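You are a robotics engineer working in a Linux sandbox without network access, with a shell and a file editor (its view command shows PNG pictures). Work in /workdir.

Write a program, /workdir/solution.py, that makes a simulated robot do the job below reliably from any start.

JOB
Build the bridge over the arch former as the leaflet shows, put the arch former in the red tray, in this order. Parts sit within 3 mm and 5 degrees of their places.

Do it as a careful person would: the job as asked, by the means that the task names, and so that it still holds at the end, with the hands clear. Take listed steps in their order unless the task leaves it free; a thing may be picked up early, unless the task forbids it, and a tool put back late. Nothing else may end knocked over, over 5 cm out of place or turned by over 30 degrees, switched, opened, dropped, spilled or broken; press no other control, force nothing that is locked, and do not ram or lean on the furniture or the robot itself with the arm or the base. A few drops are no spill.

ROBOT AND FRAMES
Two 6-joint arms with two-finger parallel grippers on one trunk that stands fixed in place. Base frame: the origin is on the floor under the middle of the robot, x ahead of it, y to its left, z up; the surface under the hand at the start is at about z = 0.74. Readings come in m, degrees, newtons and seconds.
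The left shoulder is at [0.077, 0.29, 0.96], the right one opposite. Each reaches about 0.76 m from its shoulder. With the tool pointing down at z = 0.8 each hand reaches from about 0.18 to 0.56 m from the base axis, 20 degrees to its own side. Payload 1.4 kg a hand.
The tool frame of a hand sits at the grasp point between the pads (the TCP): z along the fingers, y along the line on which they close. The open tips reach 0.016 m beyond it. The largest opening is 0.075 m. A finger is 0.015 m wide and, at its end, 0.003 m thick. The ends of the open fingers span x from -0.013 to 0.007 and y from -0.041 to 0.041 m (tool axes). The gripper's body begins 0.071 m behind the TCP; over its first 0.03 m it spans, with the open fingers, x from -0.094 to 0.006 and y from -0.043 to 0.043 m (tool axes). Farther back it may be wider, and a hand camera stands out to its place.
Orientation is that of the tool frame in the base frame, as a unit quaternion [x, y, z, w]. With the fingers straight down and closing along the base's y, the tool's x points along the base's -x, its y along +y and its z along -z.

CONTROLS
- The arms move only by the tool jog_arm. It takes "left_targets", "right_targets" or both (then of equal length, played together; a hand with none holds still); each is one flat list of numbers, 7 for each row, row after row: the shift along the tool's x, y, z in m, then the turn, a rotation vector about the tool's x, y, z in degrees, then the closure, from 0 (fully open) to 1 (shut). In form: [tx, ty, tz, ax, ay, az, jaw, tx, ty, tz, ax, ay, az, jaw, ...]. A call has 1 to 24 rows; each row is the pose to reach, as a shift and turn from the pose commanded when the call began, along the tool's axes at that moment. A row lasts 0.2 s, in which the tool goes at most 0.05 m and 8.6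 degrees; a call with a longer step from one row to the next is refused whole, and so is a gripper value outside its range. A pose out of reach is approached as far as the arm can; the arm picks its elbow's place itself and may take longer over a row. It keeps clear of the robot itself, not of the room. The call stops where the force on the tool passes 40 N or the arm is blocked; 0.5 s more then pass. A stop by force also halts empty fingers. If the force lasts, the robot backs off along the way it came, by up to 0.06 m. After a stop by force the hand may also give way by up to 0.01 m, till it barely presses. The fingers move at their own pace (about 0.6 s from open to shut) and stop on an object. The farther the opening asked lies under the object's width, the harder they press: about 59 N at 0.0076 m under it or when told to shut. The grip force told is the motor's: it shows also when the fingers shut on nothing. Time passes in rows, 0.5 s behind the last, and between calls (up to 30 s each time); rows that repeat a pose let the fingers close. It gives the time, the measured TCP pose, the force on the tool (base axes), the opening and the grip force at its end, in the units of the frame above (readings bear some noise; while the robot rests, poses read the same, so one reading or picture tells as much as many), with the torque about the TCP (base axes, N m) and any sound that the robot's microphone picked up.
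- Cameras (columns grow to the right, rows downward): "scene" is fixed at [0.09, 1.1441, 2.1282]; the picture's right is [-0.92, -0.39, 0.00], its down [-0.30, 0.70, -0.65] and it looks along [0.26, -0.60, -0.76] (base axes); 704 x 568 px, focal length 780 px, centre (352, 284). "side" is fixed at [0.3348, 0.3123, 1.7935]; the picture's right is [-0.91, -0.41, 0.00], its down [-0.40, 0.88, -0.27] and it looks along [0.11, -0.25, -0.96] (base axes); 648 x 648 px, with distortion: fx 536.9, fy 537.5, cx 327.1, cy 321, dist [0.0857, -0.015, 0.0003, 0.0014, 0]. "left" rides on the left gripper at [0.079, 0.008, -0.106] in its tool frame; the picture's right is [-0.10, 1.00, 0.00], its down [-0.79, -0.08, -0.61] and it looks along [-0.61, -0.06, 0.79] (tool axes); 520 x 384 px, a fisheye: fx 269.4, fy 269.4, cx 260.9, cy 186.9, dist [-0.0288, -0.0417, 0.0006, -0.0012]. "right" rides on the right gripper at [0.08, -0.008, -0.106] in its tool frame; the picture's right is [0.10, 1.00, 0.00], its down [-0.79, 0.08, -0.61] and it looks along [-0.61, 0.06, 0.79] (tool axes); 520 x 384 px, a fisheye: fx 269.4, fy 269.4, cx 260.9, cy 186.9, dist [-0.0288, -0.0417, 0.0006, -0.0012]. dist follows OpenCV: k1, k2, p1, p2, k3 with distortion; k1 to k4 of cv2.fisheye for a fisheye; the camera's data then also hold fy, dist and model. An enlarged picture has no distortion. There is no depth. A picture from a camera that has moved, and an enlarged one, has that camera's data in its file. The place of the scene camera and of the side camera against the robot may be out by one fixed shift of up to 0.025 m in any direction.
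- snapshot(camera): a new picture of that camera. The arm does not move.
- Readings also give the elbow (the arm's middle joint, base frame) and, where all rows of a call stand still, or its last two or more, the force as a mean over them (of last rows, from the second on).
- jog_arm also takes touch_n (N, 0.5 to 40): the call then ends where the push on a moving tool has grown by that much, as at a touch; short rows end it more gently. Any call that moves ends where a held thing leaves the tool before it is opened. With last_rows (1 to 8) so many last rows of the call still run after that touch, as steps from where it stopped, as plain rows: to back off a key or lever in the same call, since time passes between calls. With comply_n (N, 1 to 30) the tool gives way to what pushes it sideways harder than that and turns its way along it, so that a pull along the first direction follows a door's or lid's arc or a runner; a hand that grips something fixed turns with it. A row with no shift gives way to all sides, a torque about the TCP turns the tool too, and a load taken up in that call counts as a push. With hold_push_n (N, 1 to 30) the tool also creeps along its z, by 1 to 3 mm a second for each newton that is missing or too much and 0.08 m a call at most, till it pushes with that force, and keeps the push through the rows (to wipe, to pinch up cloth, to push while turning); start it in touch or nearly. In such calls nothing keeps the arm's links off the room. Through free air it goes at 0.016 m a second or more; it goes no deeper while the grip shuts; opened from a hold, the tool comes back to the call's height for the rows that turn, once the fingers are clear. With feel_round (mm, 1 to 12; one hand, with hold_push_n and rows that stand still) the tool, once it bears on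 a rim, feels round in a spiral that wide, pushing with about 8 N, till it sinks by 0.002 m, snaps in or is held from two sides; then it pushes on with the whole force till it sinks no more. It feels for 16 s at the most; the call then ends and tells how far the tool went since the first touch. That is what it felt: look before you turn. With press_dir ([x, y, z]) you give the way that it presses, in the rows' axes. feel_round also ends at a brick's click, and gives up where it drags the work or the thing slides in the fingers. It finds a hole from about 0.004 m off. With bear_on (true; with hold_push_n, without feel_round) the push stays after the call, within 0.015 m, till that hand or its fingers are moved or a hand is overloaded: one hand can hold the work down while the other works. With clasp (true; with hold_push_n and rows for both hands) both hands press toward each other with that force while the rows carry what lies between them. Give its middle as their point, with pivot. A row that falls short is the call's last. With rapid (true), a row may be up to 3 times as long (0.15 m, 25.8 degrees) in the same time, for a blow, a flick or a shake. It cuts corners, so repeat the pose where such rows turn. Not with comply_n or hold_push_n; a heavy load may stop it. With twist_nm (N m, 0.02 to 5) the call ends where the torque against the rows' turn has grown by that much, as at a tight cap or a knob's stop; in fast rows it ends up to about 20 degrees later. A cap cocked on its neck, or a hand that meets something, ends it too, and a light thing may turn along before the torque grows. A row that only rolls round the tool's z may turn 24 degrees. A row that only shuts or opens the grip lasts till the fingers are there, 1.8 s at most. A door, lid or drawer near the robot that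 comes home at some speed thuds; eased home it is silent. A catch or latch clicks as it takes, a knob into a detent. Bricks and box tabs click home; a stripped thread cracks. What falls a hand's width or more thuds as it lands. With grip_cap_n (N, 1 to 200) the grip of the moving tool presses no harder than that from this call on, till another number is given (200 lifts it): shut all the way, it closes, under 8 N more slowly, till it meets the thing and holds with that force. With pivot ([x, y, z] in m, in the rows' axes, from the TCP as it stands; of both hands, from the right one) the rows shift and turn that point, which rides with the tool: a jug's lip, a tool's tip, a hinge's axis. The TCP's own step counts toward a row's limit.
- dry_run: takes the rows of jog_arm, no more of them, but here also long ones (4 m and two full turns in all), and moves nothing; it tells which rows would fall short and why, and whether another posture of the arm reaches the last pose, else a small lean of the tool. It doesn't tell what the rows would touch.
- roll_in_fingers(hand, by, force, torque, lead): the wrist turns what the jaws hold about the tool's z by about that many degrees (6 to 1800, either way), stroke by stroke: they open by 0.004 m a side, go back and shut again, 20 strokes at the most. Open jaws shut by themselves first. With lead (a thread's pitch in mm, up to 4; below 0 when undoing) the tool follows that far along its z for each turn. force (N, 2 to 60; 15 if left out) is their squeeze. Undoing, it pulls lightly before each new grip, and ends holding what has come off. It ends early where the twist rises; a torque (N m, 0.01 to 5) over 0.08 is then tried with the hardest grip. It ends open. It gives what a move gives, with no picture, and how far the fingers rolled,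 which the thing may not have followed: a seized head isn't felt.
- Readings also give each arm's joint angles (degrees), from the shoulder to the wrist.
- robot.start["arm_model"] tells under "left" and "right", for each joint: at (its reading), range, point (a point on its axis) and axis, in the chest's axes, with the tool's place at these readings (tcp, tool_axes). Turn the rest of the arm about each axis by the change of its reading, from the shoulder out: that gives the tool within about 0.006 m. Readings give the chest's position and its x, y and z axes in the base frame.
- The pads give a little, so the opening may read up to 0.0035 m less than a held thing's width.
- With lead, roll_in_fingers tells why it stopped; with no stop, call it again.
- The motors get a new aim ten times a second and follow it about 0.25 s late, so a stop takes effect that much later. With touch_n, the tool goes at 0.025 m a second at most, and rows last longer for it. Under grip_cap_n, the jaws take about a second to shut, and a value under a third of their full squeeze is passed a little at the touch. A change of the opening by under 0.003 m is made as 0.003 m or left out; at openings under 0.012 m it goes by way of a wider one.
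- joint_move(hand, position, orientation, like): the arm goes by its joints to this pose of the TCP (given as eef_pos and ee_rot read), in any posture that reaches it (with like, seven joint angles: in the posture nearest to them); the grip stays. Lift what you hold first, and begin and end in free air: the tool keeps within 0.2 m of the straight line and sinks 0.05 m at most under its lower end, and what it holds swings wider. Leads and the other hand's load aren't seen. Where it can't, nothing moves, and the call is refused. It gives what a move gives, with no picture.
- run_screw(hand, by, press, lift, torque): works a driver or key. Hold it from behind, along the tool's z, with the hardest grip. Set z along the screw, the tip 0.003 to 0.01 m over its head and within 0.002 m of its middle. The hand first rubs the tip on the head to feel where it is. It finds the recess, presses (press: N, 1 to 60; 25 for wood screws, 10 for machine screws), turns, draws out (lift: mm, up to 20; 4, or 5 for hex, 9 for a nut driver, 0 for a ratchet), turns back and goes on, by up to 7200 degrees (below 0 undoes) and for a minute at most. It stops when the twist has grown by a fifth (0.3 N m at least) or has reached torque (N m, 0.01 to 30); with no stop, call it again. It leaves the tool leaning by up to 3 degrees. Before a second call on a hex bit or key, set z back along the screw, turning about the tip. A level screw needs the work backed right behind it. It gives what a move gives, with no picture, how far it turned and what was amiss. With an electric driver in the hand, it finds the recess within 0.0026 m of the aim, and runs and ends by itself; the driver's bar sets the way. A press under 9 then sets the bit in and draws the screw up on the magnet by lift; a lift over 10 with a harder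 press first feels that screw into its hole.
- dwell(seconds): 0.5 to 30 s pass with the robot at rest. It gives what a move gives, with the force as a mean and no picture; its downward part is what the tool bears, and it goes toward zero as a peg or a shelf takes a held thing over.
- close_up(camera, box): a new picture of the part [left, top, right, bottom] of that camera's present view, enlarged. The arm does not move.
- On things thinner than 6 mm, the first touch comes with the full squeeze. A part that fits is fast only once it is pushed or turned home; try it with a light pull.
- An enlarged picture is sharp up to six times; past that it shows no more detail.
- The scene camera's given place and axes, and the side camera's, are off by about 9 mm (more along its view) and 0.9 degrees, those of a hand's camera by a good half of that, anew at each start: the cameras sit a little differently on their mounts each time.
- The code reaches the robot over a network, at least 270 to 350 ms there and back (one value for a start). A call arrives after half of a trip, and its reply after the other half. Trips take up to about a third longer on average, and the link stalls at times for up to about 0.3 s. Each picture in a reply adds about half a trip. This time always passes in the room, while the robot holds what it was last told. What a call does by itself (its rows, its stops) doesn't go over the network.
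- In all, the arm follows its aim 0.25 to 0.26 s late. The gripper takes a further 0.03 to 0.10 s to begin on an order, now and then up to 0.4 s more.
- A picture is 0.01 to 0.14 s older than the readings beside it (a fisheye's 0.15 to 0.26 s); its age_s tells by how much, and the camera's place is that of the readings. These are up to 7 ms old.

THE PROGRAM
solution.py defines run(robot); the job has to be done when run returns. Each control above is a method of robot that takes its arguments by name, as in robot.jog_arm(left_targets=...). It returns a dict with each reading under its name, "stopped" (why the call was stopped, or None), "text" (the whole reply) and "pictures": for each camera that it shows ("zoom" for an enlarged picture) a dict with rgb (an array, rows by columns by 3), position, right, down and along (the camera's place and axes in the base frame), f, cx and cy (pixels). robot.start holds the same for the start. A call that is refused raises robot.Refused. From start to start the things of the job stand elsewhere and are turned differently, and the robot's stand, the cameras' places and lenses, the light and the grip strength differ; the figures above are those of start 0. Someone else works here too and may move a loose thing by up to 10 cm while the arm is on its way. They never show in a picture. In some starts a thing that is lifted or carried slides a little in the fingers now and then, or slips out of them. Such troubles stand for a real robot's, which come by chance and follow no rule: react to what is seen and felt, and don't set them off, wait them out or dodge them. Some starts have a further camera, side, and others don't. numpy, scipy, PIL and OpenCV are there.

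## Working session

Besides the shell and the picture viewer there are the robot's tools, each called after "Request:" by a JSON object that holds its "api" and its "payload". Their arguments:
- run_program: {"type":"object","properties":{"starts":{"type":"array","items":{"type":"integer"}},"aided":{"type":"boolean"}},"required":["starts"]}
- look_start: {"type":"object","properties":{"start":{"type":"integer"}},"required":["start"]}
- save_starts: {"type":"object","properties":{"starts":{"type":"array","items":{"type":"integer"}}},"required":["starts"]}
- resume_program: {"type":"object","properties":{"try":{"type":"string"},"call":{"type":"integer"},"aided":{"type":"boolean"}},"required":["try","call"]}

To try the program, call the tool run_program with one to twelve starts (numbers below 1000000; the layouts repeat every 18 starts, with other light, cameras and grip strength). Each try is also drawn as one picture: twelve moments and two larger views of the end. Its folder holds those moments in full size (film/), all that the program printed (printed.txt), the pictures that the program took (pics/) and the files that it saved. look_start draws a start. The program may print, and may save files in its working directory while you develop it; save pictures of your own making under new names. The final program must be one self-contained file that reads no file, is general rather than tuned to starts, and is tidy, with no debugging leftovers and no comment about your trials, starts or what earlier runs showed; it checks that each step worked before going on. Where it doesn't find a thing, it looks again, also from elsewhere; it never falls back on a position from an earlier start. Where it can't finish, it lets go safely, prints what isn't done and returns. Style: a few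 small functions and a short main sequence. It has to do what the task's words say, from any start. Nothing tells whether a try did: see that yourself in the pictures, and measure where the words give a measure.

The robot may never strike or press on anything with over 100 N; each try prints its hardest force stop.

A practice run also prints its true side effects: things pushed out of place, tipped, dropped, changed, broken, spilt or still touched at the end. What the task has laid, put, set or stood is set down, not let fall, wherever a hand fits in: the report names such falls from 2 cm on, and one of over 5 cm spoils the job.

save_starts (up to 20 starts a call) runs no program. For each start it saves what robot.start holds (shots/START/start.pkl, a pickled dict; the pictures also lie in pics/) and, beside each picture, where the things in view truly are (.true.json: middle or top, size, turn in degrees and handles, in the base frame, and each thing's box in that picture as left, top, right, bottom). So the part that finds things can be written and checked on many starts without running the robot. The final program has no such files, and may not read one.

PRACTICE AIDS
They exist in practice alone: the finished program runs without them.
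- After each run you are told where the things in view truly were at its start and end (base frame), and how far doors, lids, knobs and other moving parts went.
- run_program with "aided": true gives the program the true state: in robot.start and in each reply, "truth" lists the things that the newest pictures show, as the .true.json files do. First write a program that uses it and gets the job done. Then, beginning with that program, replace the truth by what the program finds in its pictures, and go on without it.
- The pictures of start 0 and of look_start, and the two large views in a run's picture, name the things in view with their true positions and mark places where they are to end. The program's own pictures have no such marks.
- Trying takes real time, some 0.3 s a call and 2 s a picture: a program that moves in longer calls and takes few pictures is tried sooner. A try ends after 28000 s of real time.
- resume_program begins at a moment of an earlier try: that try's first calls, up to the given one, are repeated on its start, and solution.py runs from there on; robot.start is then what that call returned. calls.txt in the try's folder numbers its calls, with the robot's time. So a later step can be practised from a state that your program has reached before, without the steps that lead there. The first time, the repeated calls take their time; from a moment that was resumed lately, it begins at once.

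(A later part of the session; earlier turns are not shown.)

```bash
cd /workdir; ls; wc -l src/*; cat src/a_geom.py src/b_shapes.py
```

```text
__pycache__
col1.py
dev0.py
exp.py
fing1.py
fing2.py
fits.py
k3.py
kcal.pkl
kcal.py
kcal2.py
kin0.py
lay.py
lib.py
meas1.py
meas2.py
meas3.py
meas4.py
mont.py
pics
q1.py
q2.py
q3.py
runs
sheet.py
shots
solution.py
src
start0
t1.py
t2.py
t3.py
t4.py
v0.py
v1.py
vis0.py
  131 src/a_geom.py
   93 src/b_shapes.py
  112 src/c_vision.py
  186 src/d_arm.py
  174 src/f_plan.py
   61 src/g_cell.py
  103 src/h_hands.py
  173 src/i_job.py
 1033 total
import functools
import itertools

import cv2
import numpy as np
from scipy import ndimage
from scipy.spatial import ConvexHull
from scipy.spatial.transform import Rotation

MM = 0.001
DEG = np.pi / 180
X, Y, Z = np.eye(3)
TABLE_Z = 0.74


class Trouble(Exception):
    """A step did not work out; the text says what was seen or felt."""


# ---------------------------------------------------------------- poses: 4 x 4 matrices, single or stacked

def pose(p=(0, 0, 0), rotation=np.eye(3)):
    T = np.zeros(np.broadcast_shapes(np.shape(p)[:-1], np.shape(rotation)[:-2]) + (4, 4))
    T[..., :3, :3], T[..., :3, 3], T[..., 3, 3] = rotation, p, 1
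    return T


def shift(x=0.0, y=0.0, z=0.0):
    """A shift given in mm."""
    return pose(np.stack(np.broadcast_arrays(x, y, z), -1) * MM)


def turn(axis, degrees):
    a = np.asarray(degrees, float)[..., None, None] * DEG
    K = np.array([[0, -axis[2], axis[1]], [axis[2], 0, -axis[0]], [-axis[1], axis[0], 0]])
    return pose(rotation=np.eye(3) + np.sin(a) * K + (1 - np.cos(a)) * (K @ K))


def inv(T):
    R = np.swapaxes(T[..., :3, :3], -1, -2)
    return pose(-(R @ T[..., :3, 3:])[..., 0], R)


def apply(T, points):
    return np.asarray(points) @ np.swapaxes(T[..., :3, :3], -1, -2) + (T[:3, 3] if T.ndim == 2 else T[:, None, :3, 3])


def moved(T, step):
    """T shifted by step[:3] (mm) and turned about its own origin by step[3:] (degrees), in the outer frame's axes."""
    step = np.asarray(step, float)
    spin = Rotation.from_rotvec(step[..., 3:] * DEG).as_matrix() if step.shape[-1] > 3 else np.eye(3)
    return pose(T[..., :3, 3] + step[..., :3] * MM, spin @ T[..., :3, :3])


def between(A, B):
    """The step that takes A to B."""
    spin = Rotation.from_matrix(B[..., :3, :3] @ np.swapaxes(A[..., :3, :3], -1, -2))
    return np.concatenate([(B[..., :3, 3] - A[..., :3, 3]) / MM, spin.as_rotvec() / DEG], -1)


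def apart(A, B):
    """Distance in mm and angle in degrees between two poses."""
    step = between(A, B)
    return np.linalg.norm(step[..., :3], axis=-1), np.linalg.norm(step[..., 3:], axis=-1)


def unit(v):
    return v / np.maximum(np.linalg.norm(v, axis=-1, keepdims=True), 1e-12)


# ---------------------------------------------------------------- bodies made of convex solids

def box(x, y, z):
    return np.array(list(itertools.product(x, y, z)), float)


def prism(length, outline):
    """An outline in (y, z), drawn out along x."""
    return np.array([(x, y, z) for x in (-length / 2, length / 2) for y, z in outline], float)


def lathe(outline, x=0.0, y=0.0, sides=16):
    """An outline in (radius, z), turned about an upright axis."""
    angles = np.arange(sides) * 2 * np.pi / sides
    return np.array([(x + r * np.cos(a), y + r * np.sin(a), z) for r, z in outline for a in angles])


class Body:
    """Convex solids as their corners and face planes; the counts tell how many belong to each solid."""

    def __init__(self, corners, planes, corner_counts, plane_counts):
        self.corners, self.planes = corners, planes
        self.corner_counts, self.plane_counts = list(corner_counts), list(plane_counts)
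        self.first_corner = np.cumsum([0] + self.corner_counts[:-1])
        self.first_plane = np.cumsum([0] + self.plane_counts[:-1])

    @staticmethod
    def of(*solids):
        """From corner lists in mm."""
        planes = [np.unique(ConvexHull(solid * MM).equations.round(7), axis=0) for solid in solids]
        return Body(np.vstack(solids) * MM, np.vstack(planes), map(len, solids), map(len, planes))

    @staticmethod
    def joined(bodies):
        return Body(np.vstack([b.corners for b in bodies]), np.vstack([b.planes for b in bodies]),
                    sum((b.corner_counts for b in bodies), []), sum((b.plane_counts for b in bodies), []))

    def at(self, T):
        return Body(apply(T, self.corners), self.planes @ inv(T), self.corner_counts, self.plane_counts)

    def heights(self, points):
        return points @ self.planes[:, :3].T + self.planes[:, 3]

    def gaps(self, other):
        """Clearance in mm from each of the other's solids, along the best face normal; below zero where they overlap."""
        def beyond(a, b):
            lowest = np.minimum.reduceat(a.heights(b.corners), b.first_corner, axis=0)
            return np.maximum.reduceat(lowest, a.first_plane, axis=1)
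        return np.maximum(beyond(self, other), beyond(other, self).T).min(1) / MM

    def gap(self, other):
        return self.gaps(other).min()

    def hides(self, points, eye):
        """Which of the points cannot be seen from the eye."""
        a, b = self.heights(points) + 0.15 * MM, self.heights(eye) + 0.15 * MM
        with np.errstate(divide="ignore", invalid="ignore"):
            t = a / (a - b)
        enter = np.maximum.reduceat(np.where(a > b, t, 0), self.first_plane, axis=1).clip(0)
        leave = np.minimum.reduceat(np.where(a < b, t, 1), self.first_plane, axis=1).clip(None, 1)
        return (enter < leave).any(1)


class Shape:
    """A thing's solids as (colour, corners in mm), with their edges and with the lines that show on them."""

    def __init__(self, solids, lines=(), bevel=0.0):
        self.solids, self.lines = [(colour, corners * MM) for colour, corners in solids], lines
        self.body = Body.of(*(corners for _, corners in solids))
        self.bevel, self.middle = bevel * MM, (self.solids[0][1].min(0) + self.solids[0][1].max(0)) / 2
        edges = [(a * MM, b * MM, 0 * Z, 0 * Z, colour) for colour, (a, b) in lines]
        for colour, corners in self.solids:
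            hull = ConvexHull(corners)
            normal = hull.equations[:, :3]
            for face, side in itertools.product(range(len(normal)), range(3)):
                other = hull.neighbors[face, side]
                if other > face and normal[face] @ normal[other] < 0.9995:
                    edges.append((*corners[np.delete(hull.simplices[face], side)], normal[face], normal[other], colour))
        self.start, self.end, self.left, self.right, self.colour = map(np.array, zip(*edges))
        self.smooth = (self.left * self.right).sum(1) > 0.9


# ---------------------------------------------------------------- the kit, in mm: x across the bridge, y along it, z up

def peg(x, y, z, height):
    return "tan", lathe([(3, z), (3, z + height - 3), (1.5, z + height)], x, y)


def loop(colour, points):
    points = np.array(points, float)
    return [(colour, pair) for pair in zip(points, np.roll(points, 1, axis=0))]


def rectangle(x, y, z):
    return box(x, y, [z])[[0, 1, 3, 2]]


FACETS = np.linspace(-62.7, 62.7, 8) * DEG
WEDGE = prism(44, [(-11.37, 0), (11.37, 0), (15.68, 26.38), (-15.68, 26.38)])
SHAPES = {
    "plate": Shape([("green", box((-95, 45), (-150, 150), (-16, 0))), ("tan", box((21.5, 28.3), (-40, 40), (0, 5)))],
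                   [line for s in (1, -1) for line in loop("green", rectangle((-22.45, 22.45), (66.2 * s, 132.55 * s), 0))]
                   + [("green", box((-95, 43), [64 * s], [0])) for s in (1, -1)]),
    "former": Shape([("orange", prism(40, [(-65.7, 0), (65.7, 0), *zip(74 * np.sin(FACETS), 74 * np.cos(FACETS) - 12.6)])),
                     ("orange", box((-85, -20), (-11, 11), (1, 25)))]),
    "abutment": Shape([("grey", prism(44, [(-32.7, 0), (32.7, 0), (32.7, 39.2), (-9.2, 39.2), (-32.7, 27.3)])),
                       peg(11, 17.85, 39.2, 8.3), peg(-11, 17.85, 39.2, 8.3)]),
    "stone": Shape([("tan", WEDGE)]),
    "keystone": Shape([("red", WEDGE)]),
    "pier": Shape([("tan", box((-22, 22), (-12.9, 12.9), (0, 55.6))), peg(0, 0, 55.6, 9)]),
    "deck": Shape([("grey", box((-25, 25), (-140, 140), (0, 8))), peg(0, 0, 8, 10)]
                  + [("tan", box((21 * s, 25 * s), (-140, 140), (8, 16))) for s in (1, -1)],
                  [line for s in (1, -1) for line in loop("grey", lathe([(3.9, 8)], 0, 117 * s, 12))]),
    "lamp": Shape([("bottle", lathe([(8.7, 0), (8.7, 11.7), (2.5, 16.2)])), ("bottle", lathe([(2.5, 16.2), (2.5, 44)])),
                   ("", lathe([(6.8, 44), (6.8, 55), (0.8, 61)]))]),
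    "tray": Shape([("red", box((-95, 95), (-80, 80), (0, 4)))]
                  + [("red", box((-95, 95), (76 * s, 80 * s), (0, 25))) for s in (1, -1)]
                  + [("red", box((91 * s, 95 * s), (-80, 80), (0, 25))) for s in (1, -1)]),
}
TABLE = Body.of(box((100, 1300), (-1000, 1000), (640, TABLE_Z / MM)))
LEAFLET = Body.of(box((180, 400), (-230, 230), (-16, 300)))


# ---------------------------------------------------------------- the hand, in the tool frame

def finger_solids(side, width):
    def section(z, back, thickness):
        inner = width / 2 - 0.14 + (16 - z) * 0.034
        return box((back, 6), (side * inner, side * (inner + thickness)), [z])
    sections = [section(16, -6.8, 3.2), section(-8, -26.6, 5.5), section(-28, -43.1, 13.7),
                np.vstack([section(-48, -90, 21), section(-66, -92, 23)])]
    return [np.vstack(pair) for pair in zip(sections, sections[1:])]


FINGERS = {side: Body.of(*finger_solids(side, 0)) for side in (1, -1)}
PALM = Body.of(box((-94, 8), (-50, 50), (-87, -56)), box((-94, -14), (-30, 30), (-102, -87)),
               box((-74, -14), (-30, 30), (-198, -102)))
CAMERA = Body.of(box((-14, 80), (-14, 14), (-124, -106)),
                 apply(turn(Y, -37.6), box((-15, 15), (-24, 24), (-15, 15))) + [86.5, 0, -115.5])
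WRIST = Body.of(box((-35, 97), (-35, 35), (-32, 110)))


def fingers(widths):
    return [FINGERS[side].at(shift(y=side * width / 2)) for side in (1, -1) for width in np.ravel(widths)]


def finger_outline(width):
    """The lines that bound the fingers in the hand camera's picture."""
    lines = []
    for side in (1, -1):
        tip, middle = finger_solids(side, width)[:2]
        path = [middle[7], tip[7], tip[3], tip[2], tip[0], middle[4]]
        lines += [("", pair) for pair in zip(path, path[1:])]
    return Shape([("", box((-94, -74), (-15, 15), (-102, -87)))], lines)
```

```bash
cd /workdir; cat src/c_vision.py src/d_arm.py
```

```text
# ---------------------------------------------------------------- pictures

class View:
    """A pinhole picture, taken from the camera pose T."""

    def __init__(self, picture, T):
        self.image = picture["rgb"].astype(np.float32)
        self.f, self.centre, self.T = picture["f"], np.array([picture["cx"], picture["cy"]]), T
        self.size = np.array(self.image.shape[1::-1])

    def project(self, points):
        """Pixels and depths."""
        c = apply(inv(self.T), points)
        depth = np.maximum(c[..., 2:], MM)
        return c[..., :2] / depth * self.f + self.centre, depth[..., 0]


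def edge_points(shape, T, view, blockers, spacing=5):
    """Points along the visible edges of a shape: their pixels, the pixels' normals, and how a step of T moves them."""
    eye = view.T[:3, 3]
    sight = apply(inv(T), eye) - shape.start
    left, right = (sight * shape.left).sum(1) >= 0, (sight * shape.right).sum(1) >= 0
    edges = np.flatnonzero(np.where(shape.smooth, left ^ right, left | right))
    span = shape.end - shape.start
    reach = np.maximum(np.linalg.norm(sight - span / 2, axis=1), 0.08)
    count = np.maximum(np.linalg.norm(span, axis=1) / reach * view.f / spacing, 1).astype(int)[edges]
    edge = np.repeat(edges, count)
    local = shape.start[edge] + span[edge] * np.concatenate([(np.arange(n) + 0.5) / n for n in count])[:, None]
    points = apply(T, local)
    pixels, depth = view.project(points)
    keep = np.flatnonzero((pixels > 4).all(1) & (pixels < view.size - 5).all(1) & (depth > 0.03))
    keep = keep[~Body.joined([shape.body.at(T), *blockers]).hides(points[keep], eye)]
    edge, points, pixels, depth = edge[keep], points[keep], pixels[keep], depth[keep]

    across = unit(np.cross(span[edge] @ T[:3, :3].T, points - eye))
    faces = (shape.left[edge] + shape.right[edge]) @ T[:3, :3].T
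    across *= np.where((across * faces).sum(1) < 0, -1, 1)[:, None]
    flat = across @ view.T[:3, :2]
    gain = view.f / depth / np.maximum(np.linalg.norm(flat, axis=1), 0.1)
    outline = (left ^ right)[edge]
    rounding = shape.bevel * ((across * faces).sum(1) / (1 + (shape.left * shape.right).sum(1)[edge]) - 1) * outline
    normals = unit(flat)
    pixels = pixels - normals * (rounding * gain)[:, None]
    slopes = np.hstack([across * MM, np.cross(points - T[:3, 3], across) * DEG]) * gain[:, None]
    return pixels, normals, slopes, edge, outline


def edge_strengths(view, pixels, normals, reach):
    """How clearly an edge shows at each whole-pixel offset along the normals."""
    offsets = np.arange(-reach - 2, reach + 3)
    tangents = normals[:, ::-1] * [1, -1]
    grid = (pixels[:, None, None] + normals[:, None, None] * offsets[:, None, None]
            + tangents[:, None, None] * np.linspace(-3, 3, 5)[:, None]).astype(np.float32)
    profile = cv2.remap(view.image, grid.reshape(len(pixels), -1, 2), None, cv2.INTER_LINEAR, borderMode=cv2.BORDER_REPLICATE)
    profile = profile.reshape(len(pixels), len(offsets), 5, 3).mean(2)
    return np.linalg.norm(ndimage.gaussian_filter1d(profile, 1.1, axis=1, order=1), axis=2)[:, 2:-2]


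def crests(strength):
    """Weights from 0 to 1 at the maxima of the edge strengths, and the maxima's exact offsets."""
    a, b, c = strength[:, :-2], strength[:, 1:-1], strength[:, 2:]
    offsets = np.arange(b.shape[1]) - b.shape[1] // 2 + np.clip(0.5 * (a - c) / np.minimum(a - 2 * b + c, -1e-6), -1, 1)
    return ((b >= a) & (b > c)) * b * b / (b * b + 9), offsets


class Fit:
    """Where a shape's edges lie best on those of a picture, starting from a guess that is good to `spread` (mm, degrees)."""

    def __init__(self, shape, guess, view, spread, blockers=()):
        self.shape, self.guess, self.view, self.blockers = shape, guess, view, blockers
        self.spread = np.resize(np.repeat(spread, 3) if len(spread) == 2 else spread, 6).astype(float)
        self.T, self.score, self.information, self.count = guess, 0.0, np.zeros((6, 6)), 0
        for reach, trials in ((None, 40), (8, 8), (4, 1), (4, 1)):
            if not self.improve(reach, trials):
                break

    def improve(self, reach, trials):
        pixels, normals, slopes, edge, outline = edge_points(self.shape, self.T, self.view, self.blockers)
        self.count = len(pixels)
        if self.count < 15:
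            self.score = 0.0
            return False
        play = np.sqrt(((slopes * self.spread) ** 2).sum(1)).mean()
        reach = reach or int(np.clip(2.5 * play, 6, 60))
        weights, offsets = crests(edge_strengths(self.view, pixels, normals, reach))
        best = np.argsort(-weights, axis=1)[:, :max(2, reach // 4)]
        weights, offsets = np.take_along_axis(weights, best, 1), np.take_along_axis(offsets, best, 1)
        prior, drift = np.diag(self.spread ** -2), between(self.guess, self.T)

        def support(steps, blur):
            misses = offsets - (steps @ slopes.T)[..., None]
            near = weights / (1 + (misses / blur) ** 2) ** 2
            return near, 0.5 * near.max(-1).sum(-1) - 0.5 * (((steps + drift) / self.spread) ** 2).sum(-1)

        steps = np.random.default_rng(0).normal(size=(10 * trials, 6)) * self.spread * min(1, 0.4 * reach / play)
        steps[0] = 0
        if trials > 1:
            steps = steps[np.r_[0, np.argsort(-support(steps, reach / 4)[1])[:trials // 3]]]
        steps = steps[:trials]
        for blur in np.geomspace(reach / 3, 1.2, 7):
            near = support(steps, blur)[0]
            share = near.max(-1) / blur ** 2
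            goal = (near ** 2 * offsets).sum(-1) / np.maximum((near ** 2).sum(-1), 1e-12)
            information = np.einsum("tn,ni,nj->tij", share, slopes, slopes, optimize=True)
            steps = np.linalg.solve(information + prior, ((share * goal) @ slopes - prior @ drift)[..., None])[..., 0]
        near, merit = support(steps, 1.5)
        winner = merit.argmax()
        self.T, self.information = moved(self.T, steps[winner]), information[winner]
        self.score = float(near[winner].max(-1).mean())
        return True


# ---------------------------------------------------------------- the arms

LIMITS = np.array([[-148, 173], [-88, 118], [18, 175], [-88, 88], [2, 178], [-118, 118]])
UPPER_ARM, FOREARM, FOREARM_BEND = 264, np.hypot(245, 60), np.degrees(np.arctan2(60, 245))
STRETCH = 516                    # the farthest that the fourth joint goes from the second
DOWN = turn(Y, 180)              # fingers down, camera towards the robot
HAND = DOWN @ shift(44, 0, 166.3)
OPEN = 75.0


def frames(side, q):
    """The six joints' frames and the tool's, for joint angles in degrees."""
    q = np.moveaxis(q, -1, 0)
    links = [shift(60, 300 * side, 960) @ turn(Z, -side * q[0]), shift(20) @ turn(Y, q[1]),
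             shift(z=UPPER_ARM) @ turn(Y, q[2] - 90), shift(245, 0, 60) @ turn(Y, q[3] - 90),
             shift(z=-74) @ turn(X, side * (q[4] - 90)), turn(Z, side * q[5]), HAND]
    return list(itertools.accumulate(links, np.matmul))


def joint_angles(side, T):
    """The joint angles for tool poses, and the room that these leave to the joints' limits and to full stretch."""
    T = T @ inv(HAND)
    x, y, z = np.moveaxis(T[..., :3, 3] / MM - [60, 300 * side, 960], -1, 0)
    heading = np.arctan2(y, x) / DEG
    M = turn(Z, -heading) @ T
    pitch, roll, spin = np.arctan2(M[..., 0, 2], M[..., 2, 2]), np.arcsin(-M[..., 1, 2].clip(-1, 1)), np.arctan2(M[..., 1, 0], M[..., 1, 1])
    out, up = np.hypot(x, y) - 20 + 74 * np.sin(pitch), z + 74 * np.cos(pitch)
    stretch = np.hypot(out, up)
    bend = np.arccos(((stretch ** 2 - UPPER_ARM ** 2 - FOREARM ** 2) / (2 * UPPER_ARM * FOREARM)).clip(-1, 1))
    shoulder = (np.arctan2(out, up) - np.arctan2(FOREARM * np.sin(bend), UPPER_ARM + FOREARM * np.cos(bend))) / DEG
    elbow = bend / DEG + FOREARM_BEND
    q = np.stack([-side * heading, shoulder, elbow, pitch / DEG + 180 - shoulder - elbow,
                  side * roll / DEG + 90, side * spin / DEG], -1)
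    return q, np.minimum(np.minimum(q - LIMITS[:, 0], LIMITS[:, 1] - q).min(-1), STRETCH - stretch)


def weight_torques(side, q):
    """Roughly what the arm's own weight puts on each joint, in N m."""
    F = frames(side, q)
    at = [T[..., :3, 3] for T in F]
    loads = [(1, 12, (at[1] + at[2]) / 2), (2, 10, (at[2] + at[3]) / 2), (3, 8, at[4]), (5, 7, at[4] + 0.07 * F[6][..., :3, 2])]
    axes = [-side * Z, Y, Y, Y, side * X, side * Z]
    return np.stack([(np.cross(Z, sum(w * (c - at[j]) for last, w, c in loads if j <= last)) * (F[j][..., :3, :3] @ axes[j])).sum(-1)
                     for j in range(6)], -1)


def picture_pose(picture):
    u, _, v = np.linalg.svd(np.array([picture["right"], picture["down"], picture["along"]]).T)
    return pose(picture["position"], u @ v)


class Arm:
    """One arm. It learns how far its tool and camera truly lie from the readings, and is steered in true poses."""

    # The errors: shift of the base (mm), joint offsets (degrees), joint sag (degrees per N m), step of the camera on its mount.
    BASE, OFFSET, SAG, MOUNT = slice(0, 3), slice(3, 9), slice(9, 15), slice(15, 21)
    DOUBT = np.array([25, 25, 10, 2.5, 2, 2, 4, 4, 4, 0.01, 0.2, 0.2, 0.5, 0.7, 0.7, 6, 6, 6, 0.7, 0.7, 0.7])

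    def __init__(self, robot, name):
        self.robot, self.name, self.side = robot, name, 1 if name == "left" else -1
        self.errors, self.covariance = np.zeros(21), np.diag(self.DOUBT ** 2)
        self.lens = robot.start["pictures"][name]
        self.take(robot.dwell(seconds=0.5))
        self.aim, self.opening = self.read, OPEN
        self.part, self.held = None, None            # what it holds, and that part's pose in the tool frame
        self.given_mount = inv(self.read) @ picture_pose(robot.snapshot(camera=name)["pictures"][name])

    def take(self, reply):
        self.read = pose(reply[self.name + "_eef_pos"], Rotation.from_quat(reply[self.name + "_ee_rot"]).as_matrix())
        self.width, self.force = reply[self.name + "_grip_width"] / MM, np.array(reply[self.name + "_force"])

    def true_pose(self, read, errors):
        q = joint_angles(self.side, read)[0]
        bent = q + errors[..., self.OFFSET] + errors[..., self.SAG] * weight_torques(self.side, q)
        return moved(read @ inv(frames(self.side, q)[-1]) @ frames(self.side, bent)[-1], errors[..., self.BASE])

    @property
    def tool(self):
        return self.true_pose(self.read, self.errors)

    @property
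    def mount(self):
        return moved(self.given_mount, self.errors[self.MOUNT])

    def joints(self, T):
        """The joint readings that put the tool truly at T, or as near as they can."""
        q = joint_angles(self.side, moved(T, -self.errors[self.BASE]))[0]
        return np.clip(q - self.errors[self.OFFSET] - self.errors[self.SAG] * weight_torques(self.side, q), *LIMITS.T)

    def learn(self, predict, fit):
        """Kalman update of the errors from a fit; predict tells for given errors where its shape should have shown."""
        noise = np.linalg.inv(fit.information + np.eye(6) * 1e-4) + np.diag([0.2, 0.2, 0.2, 0.05, 0.05, 0.05]) ** 2
        errors = self.errors
        for _ in range(3):
            steps = between(fit.T, predict(errors + np.vstack([np.zeros(21), np.eye(21) * 0.01])))
            H = (steps[1:] - steps[0]).T / 0.01
            play = H[:, self.OFFSET] * 0.1
            gain = self.covariance @ H.T @ np.linalg.inv(H @ self.covariance @ H.T + noise + play @ play.T)
            errors = self.errors + gain @ (H @ (errors - self.errors) - steps[0])
        self.errors, self.covariance = errors, self.covariance - gain @ H @ self.covariance

    def learn_landmark(self, T, fit):
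        read = self.read
        self.learn(lambda e: fit.view.T @ inv(self.true_pose(read, e) @ moved(self.given_mount, e[:, self.MOUNT])) @ T, fit)

    def learn_mount(self, fit):
        self.learn(lambda e: fit.view.T @ inv(moved(self.given_mount, e[:, self.MOUNT])), fit)

    def body(self, T, width, load=()):
        """The hand at the pose T, with what it carries (bodies in the tool frame)."""
        pitch = frames(self.side, joint_angles(self.side, T)[0])[3] @ shift(z=-74)
        return Body.joined([Body.joined([*fingers(width), PALM, CAMERA, *load]).at(T), WRIST.at(pitch)])

    def room(self, T):
        """How many degrees or mm the true poses T leave to the joints' limits and to full stretch."""
        q, room = joint_angles(self.side, moved(T, -self.errors[self.BASE]))
        q = q - self.errors[self.OFFSET]
        return np.minimum(room, np.minimum(q - LIMITS[:, 0], LIMITS[:, 1] - q).min(-1) - 1)

    def blockers(self):
        return [body.at(self.tool) for body in fingers(self.width) + [PALM]]

    def look(self, points, border=12):
        """An enlarged picture of the points."""
        lens = self.lens
        K = np.array([[lens["f"], 0, lens["cx"]], [0, lens["fy"], lens["cy"]], [0, 0, 1]])
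        seen = apply(inv(self.tool @ self.mount), points)
        seen[:, 2] = np.maximum(seen[:, 2], MM)
        pixels = cv2.fisheye.projectPoints(seen[None], np.zeros(3), np.zeros(3), K, np.array(lens["dist"]))[0][0]
        frame = np.array([lens["cx"], lens["cy"]]) + np.array([[-180], [180]])
        low, high = np.clip([pixels.min(0) - border, pixels.max(0) + border], *frame)
        half = max((high - low).max() / 2, 45)
        middle = np.clip((low + high) / 2, frame[0] + half, frame[1] - half)
        part = np.r_[middle - half, middle + half].round().astype(int).tolist()
        for _ in range(4):       # a picture lags behind its readings, so it only counts once the arm is at rest
            picture = self.robot.close_up(camera=self.name, box=part)["pictures"]["zoom"]
            before, self.read = self.read, picture_pose(picture) @ inv(self.given_mount)
            if max(apart(before, self.read) * np.array([1, 3])) < 0.5:
                break
            trace("restless", between(before, self.read))
        return View(picture, self.tool @ self.mount)

    def play(self, poses, openings, touching=False, **options):
        """Sends poses (as read) and openings (mm) as rows; gives the reason if the robot stopped.

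        Rows count from the commanded pose, which the robot does not tell: `aim` tracks it, and in free air the readings correct it.
        """
        openings = np.broadcast_to(openings, len(poses))
        for first in range(0, len(poses), 24):
            part = slice(first, first + 24)
            steps = between(np.eye(4), inv(self.aim) @ poses[part]) * [MM, MM, MM, 1, 1, 1]
            rows = np.column_stack([steps, np.clip(1 - openings[part] / OPEN, 0, 1)])
            reply = self.robot.jog_arm(**{self.name + "_targets": rows.ravel().tolist()}, **options)
            self.take(reply)
            self.aim, self.opening = poses[part][-1], openings[part][-1]
            if reply["stopped"] or "out of reach" in reply["text"]:
                self.aim = self.read
                return reply["stopped"] or "out of reach"
        lag = between(self.aim, self.read)
        if not touching:
            if max(abs(lag * [1, 1, 1, 3, 3, 3])) > 2:
                trace("LAG", lag, len(poses), joint_angles(self.side, self.aim)[0].round())
            self.aim = moved(self.aim, lag / 2)

    def follow(self, waypoints, pace=44.0, **options):
        """Goes by the joints through the waypoints (joint angles), at most `pace` mm a row, and eases in and out."""
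        path = [joint_angles(self.side, self.aim)[0], *waypoints]
        fine = np.vstack([path[0]] + [np.linspace(a, b, 41)[1:] for a, b in zip(path, path[1:])])
        T = frames(self.side, fine)[-1]
        distance, angle = apart(T[:-1], T[1:])
        rows = np.max([distance / pace, angle / min(7.5, pace / 2), abs(np.diff(fine, axis=0)).max(1) / min(8, pace)], 0)
        way = np.r_[0, np.cumsum(rows + 1e-6)]
        speed = np.minimum(np.arange(1, way[-1] + 4.5), np.arange(1, way[-1] + 4.5)[::-1] * 0.75 - 0.75).clip(0, 3)
        marks = np.cumsum(speed) / speed.sum() * way[-1]
        q = np.column_stack([np.interp(marks, way, joint) for joint in fine.T])
        return self.play(frames(self.side, q)[-1], self.opening, **options)

    def move(self, T, pace=10.0, **options):
        """Goes straight to the true pose T."""
        line = moved(self.aim, np.outer(np.arange(1, 7) / 6, between(self.aim, frames(self.side, self.joints(T))[-1])))
        return self.follow(joint_angles(self.side, line)[0].clip(*LIMITS.T), pace, **options)

    def grip(self, opening, rows=1, **options):
        return self.play(np.repeat(self.aim[None], rows, 0), np.linspace(self.opening, opening, rows + 1)[1:], **options)
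```

```bash
cd /workdir; cat src/f_plan.py src/g_cell.py src/h_hands.py
```

```text
# ---------------------------------------------------------------- ways to hold, lay down and fit the parts

class Part:
    def __init__(self, kind, T):
        self.kind, self.shape, self.T, self.site = kind, SHAPES[kind], T, None

    @property
    def body(self):
        return self.shape.body.at(self.T)

    @property
    def middle(self):
        return apply(self.T, self.shape.middle)


# Pairs of faces to grip: the closing axis, the width, the points for the fingertips, and a cost.
GRIPS = {
    "former": [(Y, 22, [(-42, 0, 11), (-60, 0, 11), (-72, 0, 11)], 1), (X, 40, [(0, 0, 40), (0, 28, 30), (0, -28, 30)], 0)],
    "abutment": [(X, 44, [(0, 3, 19), (0, 12, 24)], 0), (Y, 65.4, [(0, 0, 15)], 5), (Z, 39.2, [(0, 0, 19.6)], 3)],
    "stone": [(X, 44, [(0, 0, 11), (0, 0, 15)], 0), (Z, 26.4, [(0, 0, 13.2), (8, 0, 13.2)], 2), (Y, 31, [(0, 0, 18), (0, 0, 22.5)], 4)],
    "pier": [(X, 44, [(0, 0, 32), (0, 0, 42)], 0.5), (Y, 25.8, [(0, 0, 30), (0, 0, 42)], 0)],
    "deck": [(X, 50, [(0, y, z) for y in (-90, -60, -30, 30, 60, 90) for z in (4, 7)], 0)],
    "lamp": [(X, 13.6, [(0, 0, 45)], 0), (X, 17.4, [(0, 0, 5)], 3)],
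}
# The ways a part can lie, as the direction in its own frame that points down.
RESTS = {
    "former": [-Z, X],
    "abutment": [-Z, X, -X, Y, -Y, (0, -0.45, 0.89), (0, -0.29, 0.96)],
    "stone": [-Z, Z, (0, 0.987, -0.161), X],
    "pier": [-Z, X, Y],
    "deck": [-Z],
    "lamp": [-Z, (1, 0, 0.035)],
    "tray": [-Z],
    "plate": [-Z],
}
GRIPS["keystone"], RESTS["keystone"] = GRIPS["stone"], RESTS["stone"]
SPARE = 16.0                     # how much wider than a part the fingers open round it


def symmetries(kind):
    return turn(Z, np.arange(0, 360, {"former": 360, "abutment": 360, "lamp": 22.5}.get(kind, 180)))


def resting(kind, down):
    """The pose of a part that lies with this direction down, its middle over the origin."""
    T = pose(rotation=Rotation.align_vectors([-Z], [down])[0].as_matrix())
    x, y, _ = apply(T, SHAPES[kind].middle)
    return pose((-x, -y, -apply(T, SHAPES[kind].body.corners)[:, 2].min())) @ T


@functools.cache
def grasps(kind):
    """Tool poses in a part's frame, with their widths and costs."""
    found = []
    for axis, width, points, cost in GRIPS[kind]:
        onto = turn(Z, 90) if axis is X else turn(X, 90) if axis is Z else np.eye(4)
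        for (rank, point), lean, flip in itertools.product(enumerate(points), range(0, 360, 6), (0, 180)):
            G = shift(*point) @ onto @ turn(Y, lean) @ turn(Z, flip) @ DOWN @ shift(2, 0, -16)
            hand = Body.joined(fingers(width + 6) + [PALM, CAMERA]).at(G)
            if hand.gap(SHAPES[kind].body) > 0.9:
                off_middle = np.linalg.norm(np.cross(axis, shift(*point)[:3, 3] - SHAPES[kind].middle)) / MM
                found.append((G, width, cost + off_middle / 30))
    return tuple(map(np.array, zip(*found)))


def upward(T):
    """The direction in which the open fingers of a hand at T slide off a part."""
    return unit(Z - T[2, 1] * T[:3, 1])


def twisted(part, degrees):
    """The pose that the part takes when fingers that close askew by this much square it up."""
    middle = pose(part.middle)
    return middle @ turn(Z, degrees) @ inv(middle) @ part.T


class Move:
    """A part taken up with one grasp (its index among `grasps`) and put down at `goal`."""

    def __init__(self, arm, part, twist, symmetry, index):
        self.arm, self.part, self.twist, self.symmetry = arm, part, twist, symmetry
        self.grasp, self.width = grasps(part.kind)[0][index], grasps(part.kind)[1][index]
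        self.opening = OPEN if twist else min(OPEN, self.width + SPARE)
        self.goal, self.last, self.in_the_way, self.hands = None, False, [], []

    @property
    def tool(self):
        return twisted(self.part, self.twist) @ self.symmetry @ self.grasp


class Planner:
    """Finds the cheapest way from some parts to some goals, over regrasps on the table where no single grasp does it."""

    HAND_CORNERS = np.vstack([b.corners for b in fingers(50) + [PALM, CAMERA]])
    REGRASP, CLEARING = 10.0, 25.0

    def __init__(self, arms, fixed, loose):
        self.arms, self.loose = arms, loose
        bodies = [fixed] + [part.body for part in loose]
        self.obstacles = Body.joined(bodies)
        self.first_solid = np.cumsum([0] + [len(b.corner_counts) for b in bodies[:-1]])

    def reach_costs(self, kind, poses):
        """For each pose of the part, the cost of each arm's grasps as far as reach and the table's top decide it."""
        G, _, base = grasps(kind)
        up = np.einsum("ni,gij->ngj", poses[:, 2], G)
        lowest = functools.reduce(np.minimum, (up[..., :3] @ corner for corner in self.HAND_CORNERS)) + up[..., 3]
        n, g = np.nonzero((lowest > TABLE_Z + MM) & (up[..., 2] < 0.1) & (abs(up[..., 1]) < 0.4))
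        T = poses[n] @ G[g]
        costs = np.full((len(poses), len(self.arms), len(G)), np.inf)
        for a, arm in enumerate(self.arms):
            room = np.minimum(arm.room(T), arm.room(shift(z=20) @ T) + 1)
            awkward = 0.3 * np.clip(9 - room, 0, None) + 2 * (1 + T[:, 2, 2]) + 3 * np.clip(-T[:, 2, 0], 0, None) ** 2
            costs[n, a, g] = np.where(room > 2, base[g] + awkward, np.inf)
        return costs.reshape(len(poses), -1)

    def crowding(self, hand, part):
        """The cost of the hand being where it is, and the loose parts that would have to go first."""
        gaps = np.minimum.reduceat(hand.gaps(self.obstacles), self.first_solid)
        others = [(gap, other) for gap, other in zip(gaps[1:], self.loose) if other is not part]
        in_the_way = [other for gap, other in others if gap < 3]
        tightest = min([gaps[0] + 3] + [gap for gap, _ in others if gap >= 3])
        return np.inf if gaps[0] < 1 else 0.6 * max(0, 9 - tightest) + self.CLEARING * len(in_the_way), in_the_way

    def first_move(self, parts, goals, goal_costs, stages, twists=(0,)):
        kind = parts[0].kind
        G, widths, _ = grasps(kind)
        starts = list(itertools.product(parts, twists, symmetries(kind)))
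        poses = np.concatenate([[twisted(part, twist) @ S for part, twist, S in starts], goals, stages])
        costs = self.reach_costs(kind, poses)
        at_start, at_goal, at_stage = np.split(costs, np.cumsum([len(starts), len(goals)]))
        at_start += np.array([[abs(twist)] for _, twist, _ in starts])
        at_goal += goal_costs[:, None]
        checked = {}
        while way := self.cheapest(at_start, at_goal, at_stage):
            (start, k), (goal, _) = way[:2]
            move = Move(self.arms[k // len(G)], *starts[start], k % len(G))
            if all(key in checked for key in way):
                move.goal, move.last = poses[goal], len(way) == 2
                move.hands = [checked[key][0] for key in way]
                move.in_the_way = [other for key in way for other in checked[key][1]]
                return move
            for node, k in set(way) - set(checked):
                arm, g = self.arms[k // len(G)], k % len(G)
                opening = move.opening if node == start else min(OPEN, widths[g] + SPARE)
                hand = arm.body(poses[node] @ G[g], [widths[g], opening])
                extra, in_the_way = self.crowding(hand, move.part)
                if node == start and move.twist and arm.body(move.tool, OPEN).gap(move.part.body) < 2:
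                    extra = np.inf
                costs[node, k] += extra
                checked[node, k] = hand, in_the_way

    def cheapest(self, at_start, at_goal, at_stage):
        """The (pose, grasp) pairs at which the part is taken up and put down on the cheapest way."""
        holding, lying = [at_goal.min(0)], []
        for _ in range(3 if len(at_stage) else 0):
            if (at_start + holding[-1]).min() < self.REGRASP * len(holding):
                break
            lying.append(self.REGRASP + (at_stage + holding[-1]).min(1))
            holding.append((at_stage + lying[-1][:, None]).min(0))
        totals = np.array([at_start + h for h in holding])
        if not np.isfinite(totals.min()):
            return None
        regrasps, start, k = np.unravel_index(totals.argmin(), totals.shape)
        way = [(start, k)]
        for level in reversed(range(regrasps)):
            stage = (at_stage[:, k] + lying[level]).argmin()
            node = len(at_start) + len(at_goal) + stage
            way.append((node, k))
            k = (at_stage[stage] + holding[level]).argmin()
            way.append((node, k))
        return way + [(len(at_start) + at_goal[:, k].argmin(), k)]


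# ---------------------------------------------------------------- the table and what is known to stand on it

CELL = 4.0                       # mm, the grain of maps of the table


def footprint(body, origin, size):
    """A map, with rows along y, of where the body's lower solids stand."""
    cells = np.zeros(size, np.uint8)
    for solid in np.split(body.corners, body.first_corner[1:]):
        if solid[:, 2].min() < TABLE_Z + 70 * MM:
            cv2.fillConvexPoly(cells, cv2.convexHull(((solid[:, :2] / MM - origin) / CELL).round().astype(np.int32)), 1)
    return cells


class Cell:
    def __init__(self, robot):
        self.arms = [Arm(robot, name) for name in ("left", "right")]
        self.plate, self.parts = None, []

    def of_kind(self, kind):
        return [part for part in self.parts if part.kind == kind]

    def loose(self):
        return [part for part in self.parts if part.site is None and part.kind != "tray"]

    def fixed(self):
        """The table, the leaflet behind the plate, the tray and the bridge as far as it stands."""
        bodies = [TABLE]
        if self.plate:
            bodies += [self.plate.body, LEAFLET.at(self.plate.T)]
        return Body.joined(bodies + [part.body for part in self.parts if part not in self.loose()])

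    def bodies(self, without=None):
        return [part.body for part in [self.plate] + self.parts if part and part is not without]

    def bridge(self):
        """The plate with all that is built on it, as one shape."""
        built = [part for part in self.parts if part.site is not None]
        solids = [(colour, apply(inv(self.plate.T) @ part.T, corners) / MM)
                  for part in [self.plate] + built for colour, corners in part.shape.solids]
        return Shape(solids, self.plate.shape.lines)

    def stages(self, part, avoid=(), rests=1, count=10):
        """Roomy poses for laying the part down on the table: some well-spread ones for each way that it may lie."""
        x0, y0, _ = self.plate.T[:3, 3] / MM
        x, y = np.meshgrid(np.arange(max(x0 - 285, 220), 620, CELL), np.arange(y0 - 460, y0 + 460, CELL))
        taken = footprint(Body.joined(self.bodies(without=part) + list(avoid)), (x[0, 0], y[0, 0]), x.shape)
        room = cv2.distanceTransform(1 - taken, cv2.DIST_L2, 3) * CELL
        stages = []
        for down, yaw in itertools.product(RESTS[part.kind][:rests], range(0, 360, 15)):
            T = turn(Z, yaw) @ resting(part.kind, down)
            least = cv2.erode(room, footprint(part.shape.body.at(T), (-38 * CELL, -38 * CELL), (77, 77)), borderValue=0)
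            merit = np.where(least > 14, np.minimum(least, 50) - abs(y - y0) / 25 - abs(x - 400) / 25, -np.inf)
            for _ in range(count):
                if np.isfinite(merit.max()):
                    best = np.unravel_index(merit.argmax(), merit.shape)
                    stages.append(shift(x[best], y[best], TABLE_Z / MM) @ T)
                    merit[np.hypot(x - x[best], y - y[best]) < 70] = -np.inf
        return np.reshape(stages, (-1, 4, 4))


# ---------------------------------------------------------------- going about, taking up and letting go

HEADROOM = Body.of(box((100, 1300), (-1000, 1000), (640, TABLE_Z / MM + 60)))
RAISE = np.array([0, -1, 0, 1, 0, 0])
LYING = (5, 5, 1.5, 0.7, 0.7, 5)                  # how far a part on the table may be from where it was last seen


def travel(cell, arm, T):
    """Takes the hand to T by the joints, as high as it needs to keep clear of all things."""
    obstacles = Body.joined([HEADROOM, LEAFLET.at(cell.plate.T), *cell.bodies(without=arm.part)] if cell.plate else [HEADROOM])
    load = [arm.part.shape.body.at(arm.held)] if arm.part else []
    start, end = joint_angles(arm.side, arm.aim)[0], arm.joints(T)

    @functools.cache
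    def leg(a, b):
        far = apart(*frames(arm.side, np.array([a, b]))[-1])
        length = far[0] + 2 * far[1]
        q = np.linspace(a, b, int(length / 25) + 3)
        gaps = [arm.body(tool, arm.width, load).gap(obstacles) for tool in arm.true_pose(frames(arm.side, q)[-1], arm.errors)]
        return length * (1 + np.mean(np.clip(25 - np.array(gaps), 0, None) ** 2) / 10)

    def raised(q, degrees):
        return tuple(np.clip(q + RAISE * degrees, *LIMITS.T))

    ways = [[tuple(start), raised(start, a), raised(end, b), tuple(end)] for a, b in itertools.product((0, 6, 13, 24), repeat=2)]
    if stopped := arm.follow(min(ways, key=lambda way: sum(map(leg, way, way[1:])))[1:]):
        raise Trouble(f"the {arm.name} arm was stopped on its way: {stopped}")


def park(cell, arm):
    T = shift(300, 430 * arm.side, 1000) @ DOWN
    if apart(arm.tool, T)[0] > 60:
        travel(cell, arm, T)


def backed(T, distance):
    return pose(upward(T) * distance * MM) @ T


def find_again(cell, arm, part, spread=LYING):
    """Updates a lying part's pose from a close look; tells whether it was there."""
    fit = Fit(part.shape, part.T, arm.look(part.body.corners, 25), spread, arm.blockers() + cell.bodies(without=part))
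    note("lying", part, fit)
    if fit.score > 0.45:
        part.T = fit.T
    return fit.score > 0.45


def check_hold(cell, arm, width, points=()):
    """Measures how the held part sits in the fingers; gives the picture, which shows the points too."""
    part = arm.part
    view = arm.look(np.vstack([part.shape.body.at(arm.tool @ arm.held).corners, *points]), 20)
    if abs(arm.width - width) > 4:
        raise Trouble(f"the {part.kind} is not in the fingers: they are {arm.width:.0f} mm apart")
    for spread in ((1.5, 1.5), (5, 8)):
        fit = Fit(part.shape, arm.tool @ arm.held, view, spread, arm.blockers() + cell.bodies(without=part))
        note("held", part, fit)
        if fit.score > 0.55:
            break
    if fit.score < 0.4:
        raise Trouble(f"the {part.kind} does not show in the fingers")
    part.T, arm.held = fit.T, inv(arm.tool) @ fit.T
    return view


def close_on(cell, move):
    """Brings the fingers round the part and shuts them. Gives False where the part turns out to lie otherwise than planned."""
    arm, part, planned = move.arm, move.part, move.tool
    for other in cell.arms:
        if other is not arm:
            park(cell, other)
    travel(cell, arm, backed(move.tool, 50))
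    arm.grip(move.opening)
    for distance in (16, 0):
        if not find_again(cell, arm, part):
            raise Trouble(f"the {part.kind} is not where it was seen")
        if (np.array(apart(planned, move.tool)) > 6).any():
            return False
        if arm.move(backed(move.tool, distance), pace=8 if distance else 4) or apart(arm.tool, backed(move.tool, distance))[0] > 4:
            raise Trouble(f"the fingers met something on their way to the {part.kind}")
    arm.grip(0, touching=True)
    arm.part, arm.held = part, inv(arm.tool) @ move.tool @ inv(move.grasp)
    return True


def let_go(arm, opening):
    """Opens the fingers and lifts them clear."""
    arm.grip(opening, rows=4, touching=True)
    arm.part = None
    arm.move(backed(arm.tool, 45), pace=6)


def lay_down(cell, move):
    """Lays the held part on the table or in the tray."""
    arm = move.arm
    travel(cell, arm, shift(z=40) @ move.goal @ inv(arm.held))
    check_hold(cell, arm, move.width)
    arm.move(shift(z=8) @ move.goal @ inv(arm.held), pace=8)
    arm.move(shift(z=-0.5) @ move.goal @ inv(arm.held), pace=3, touching=True)
    move.part.T = move.goal
    let_go(arm, move.opening)
```

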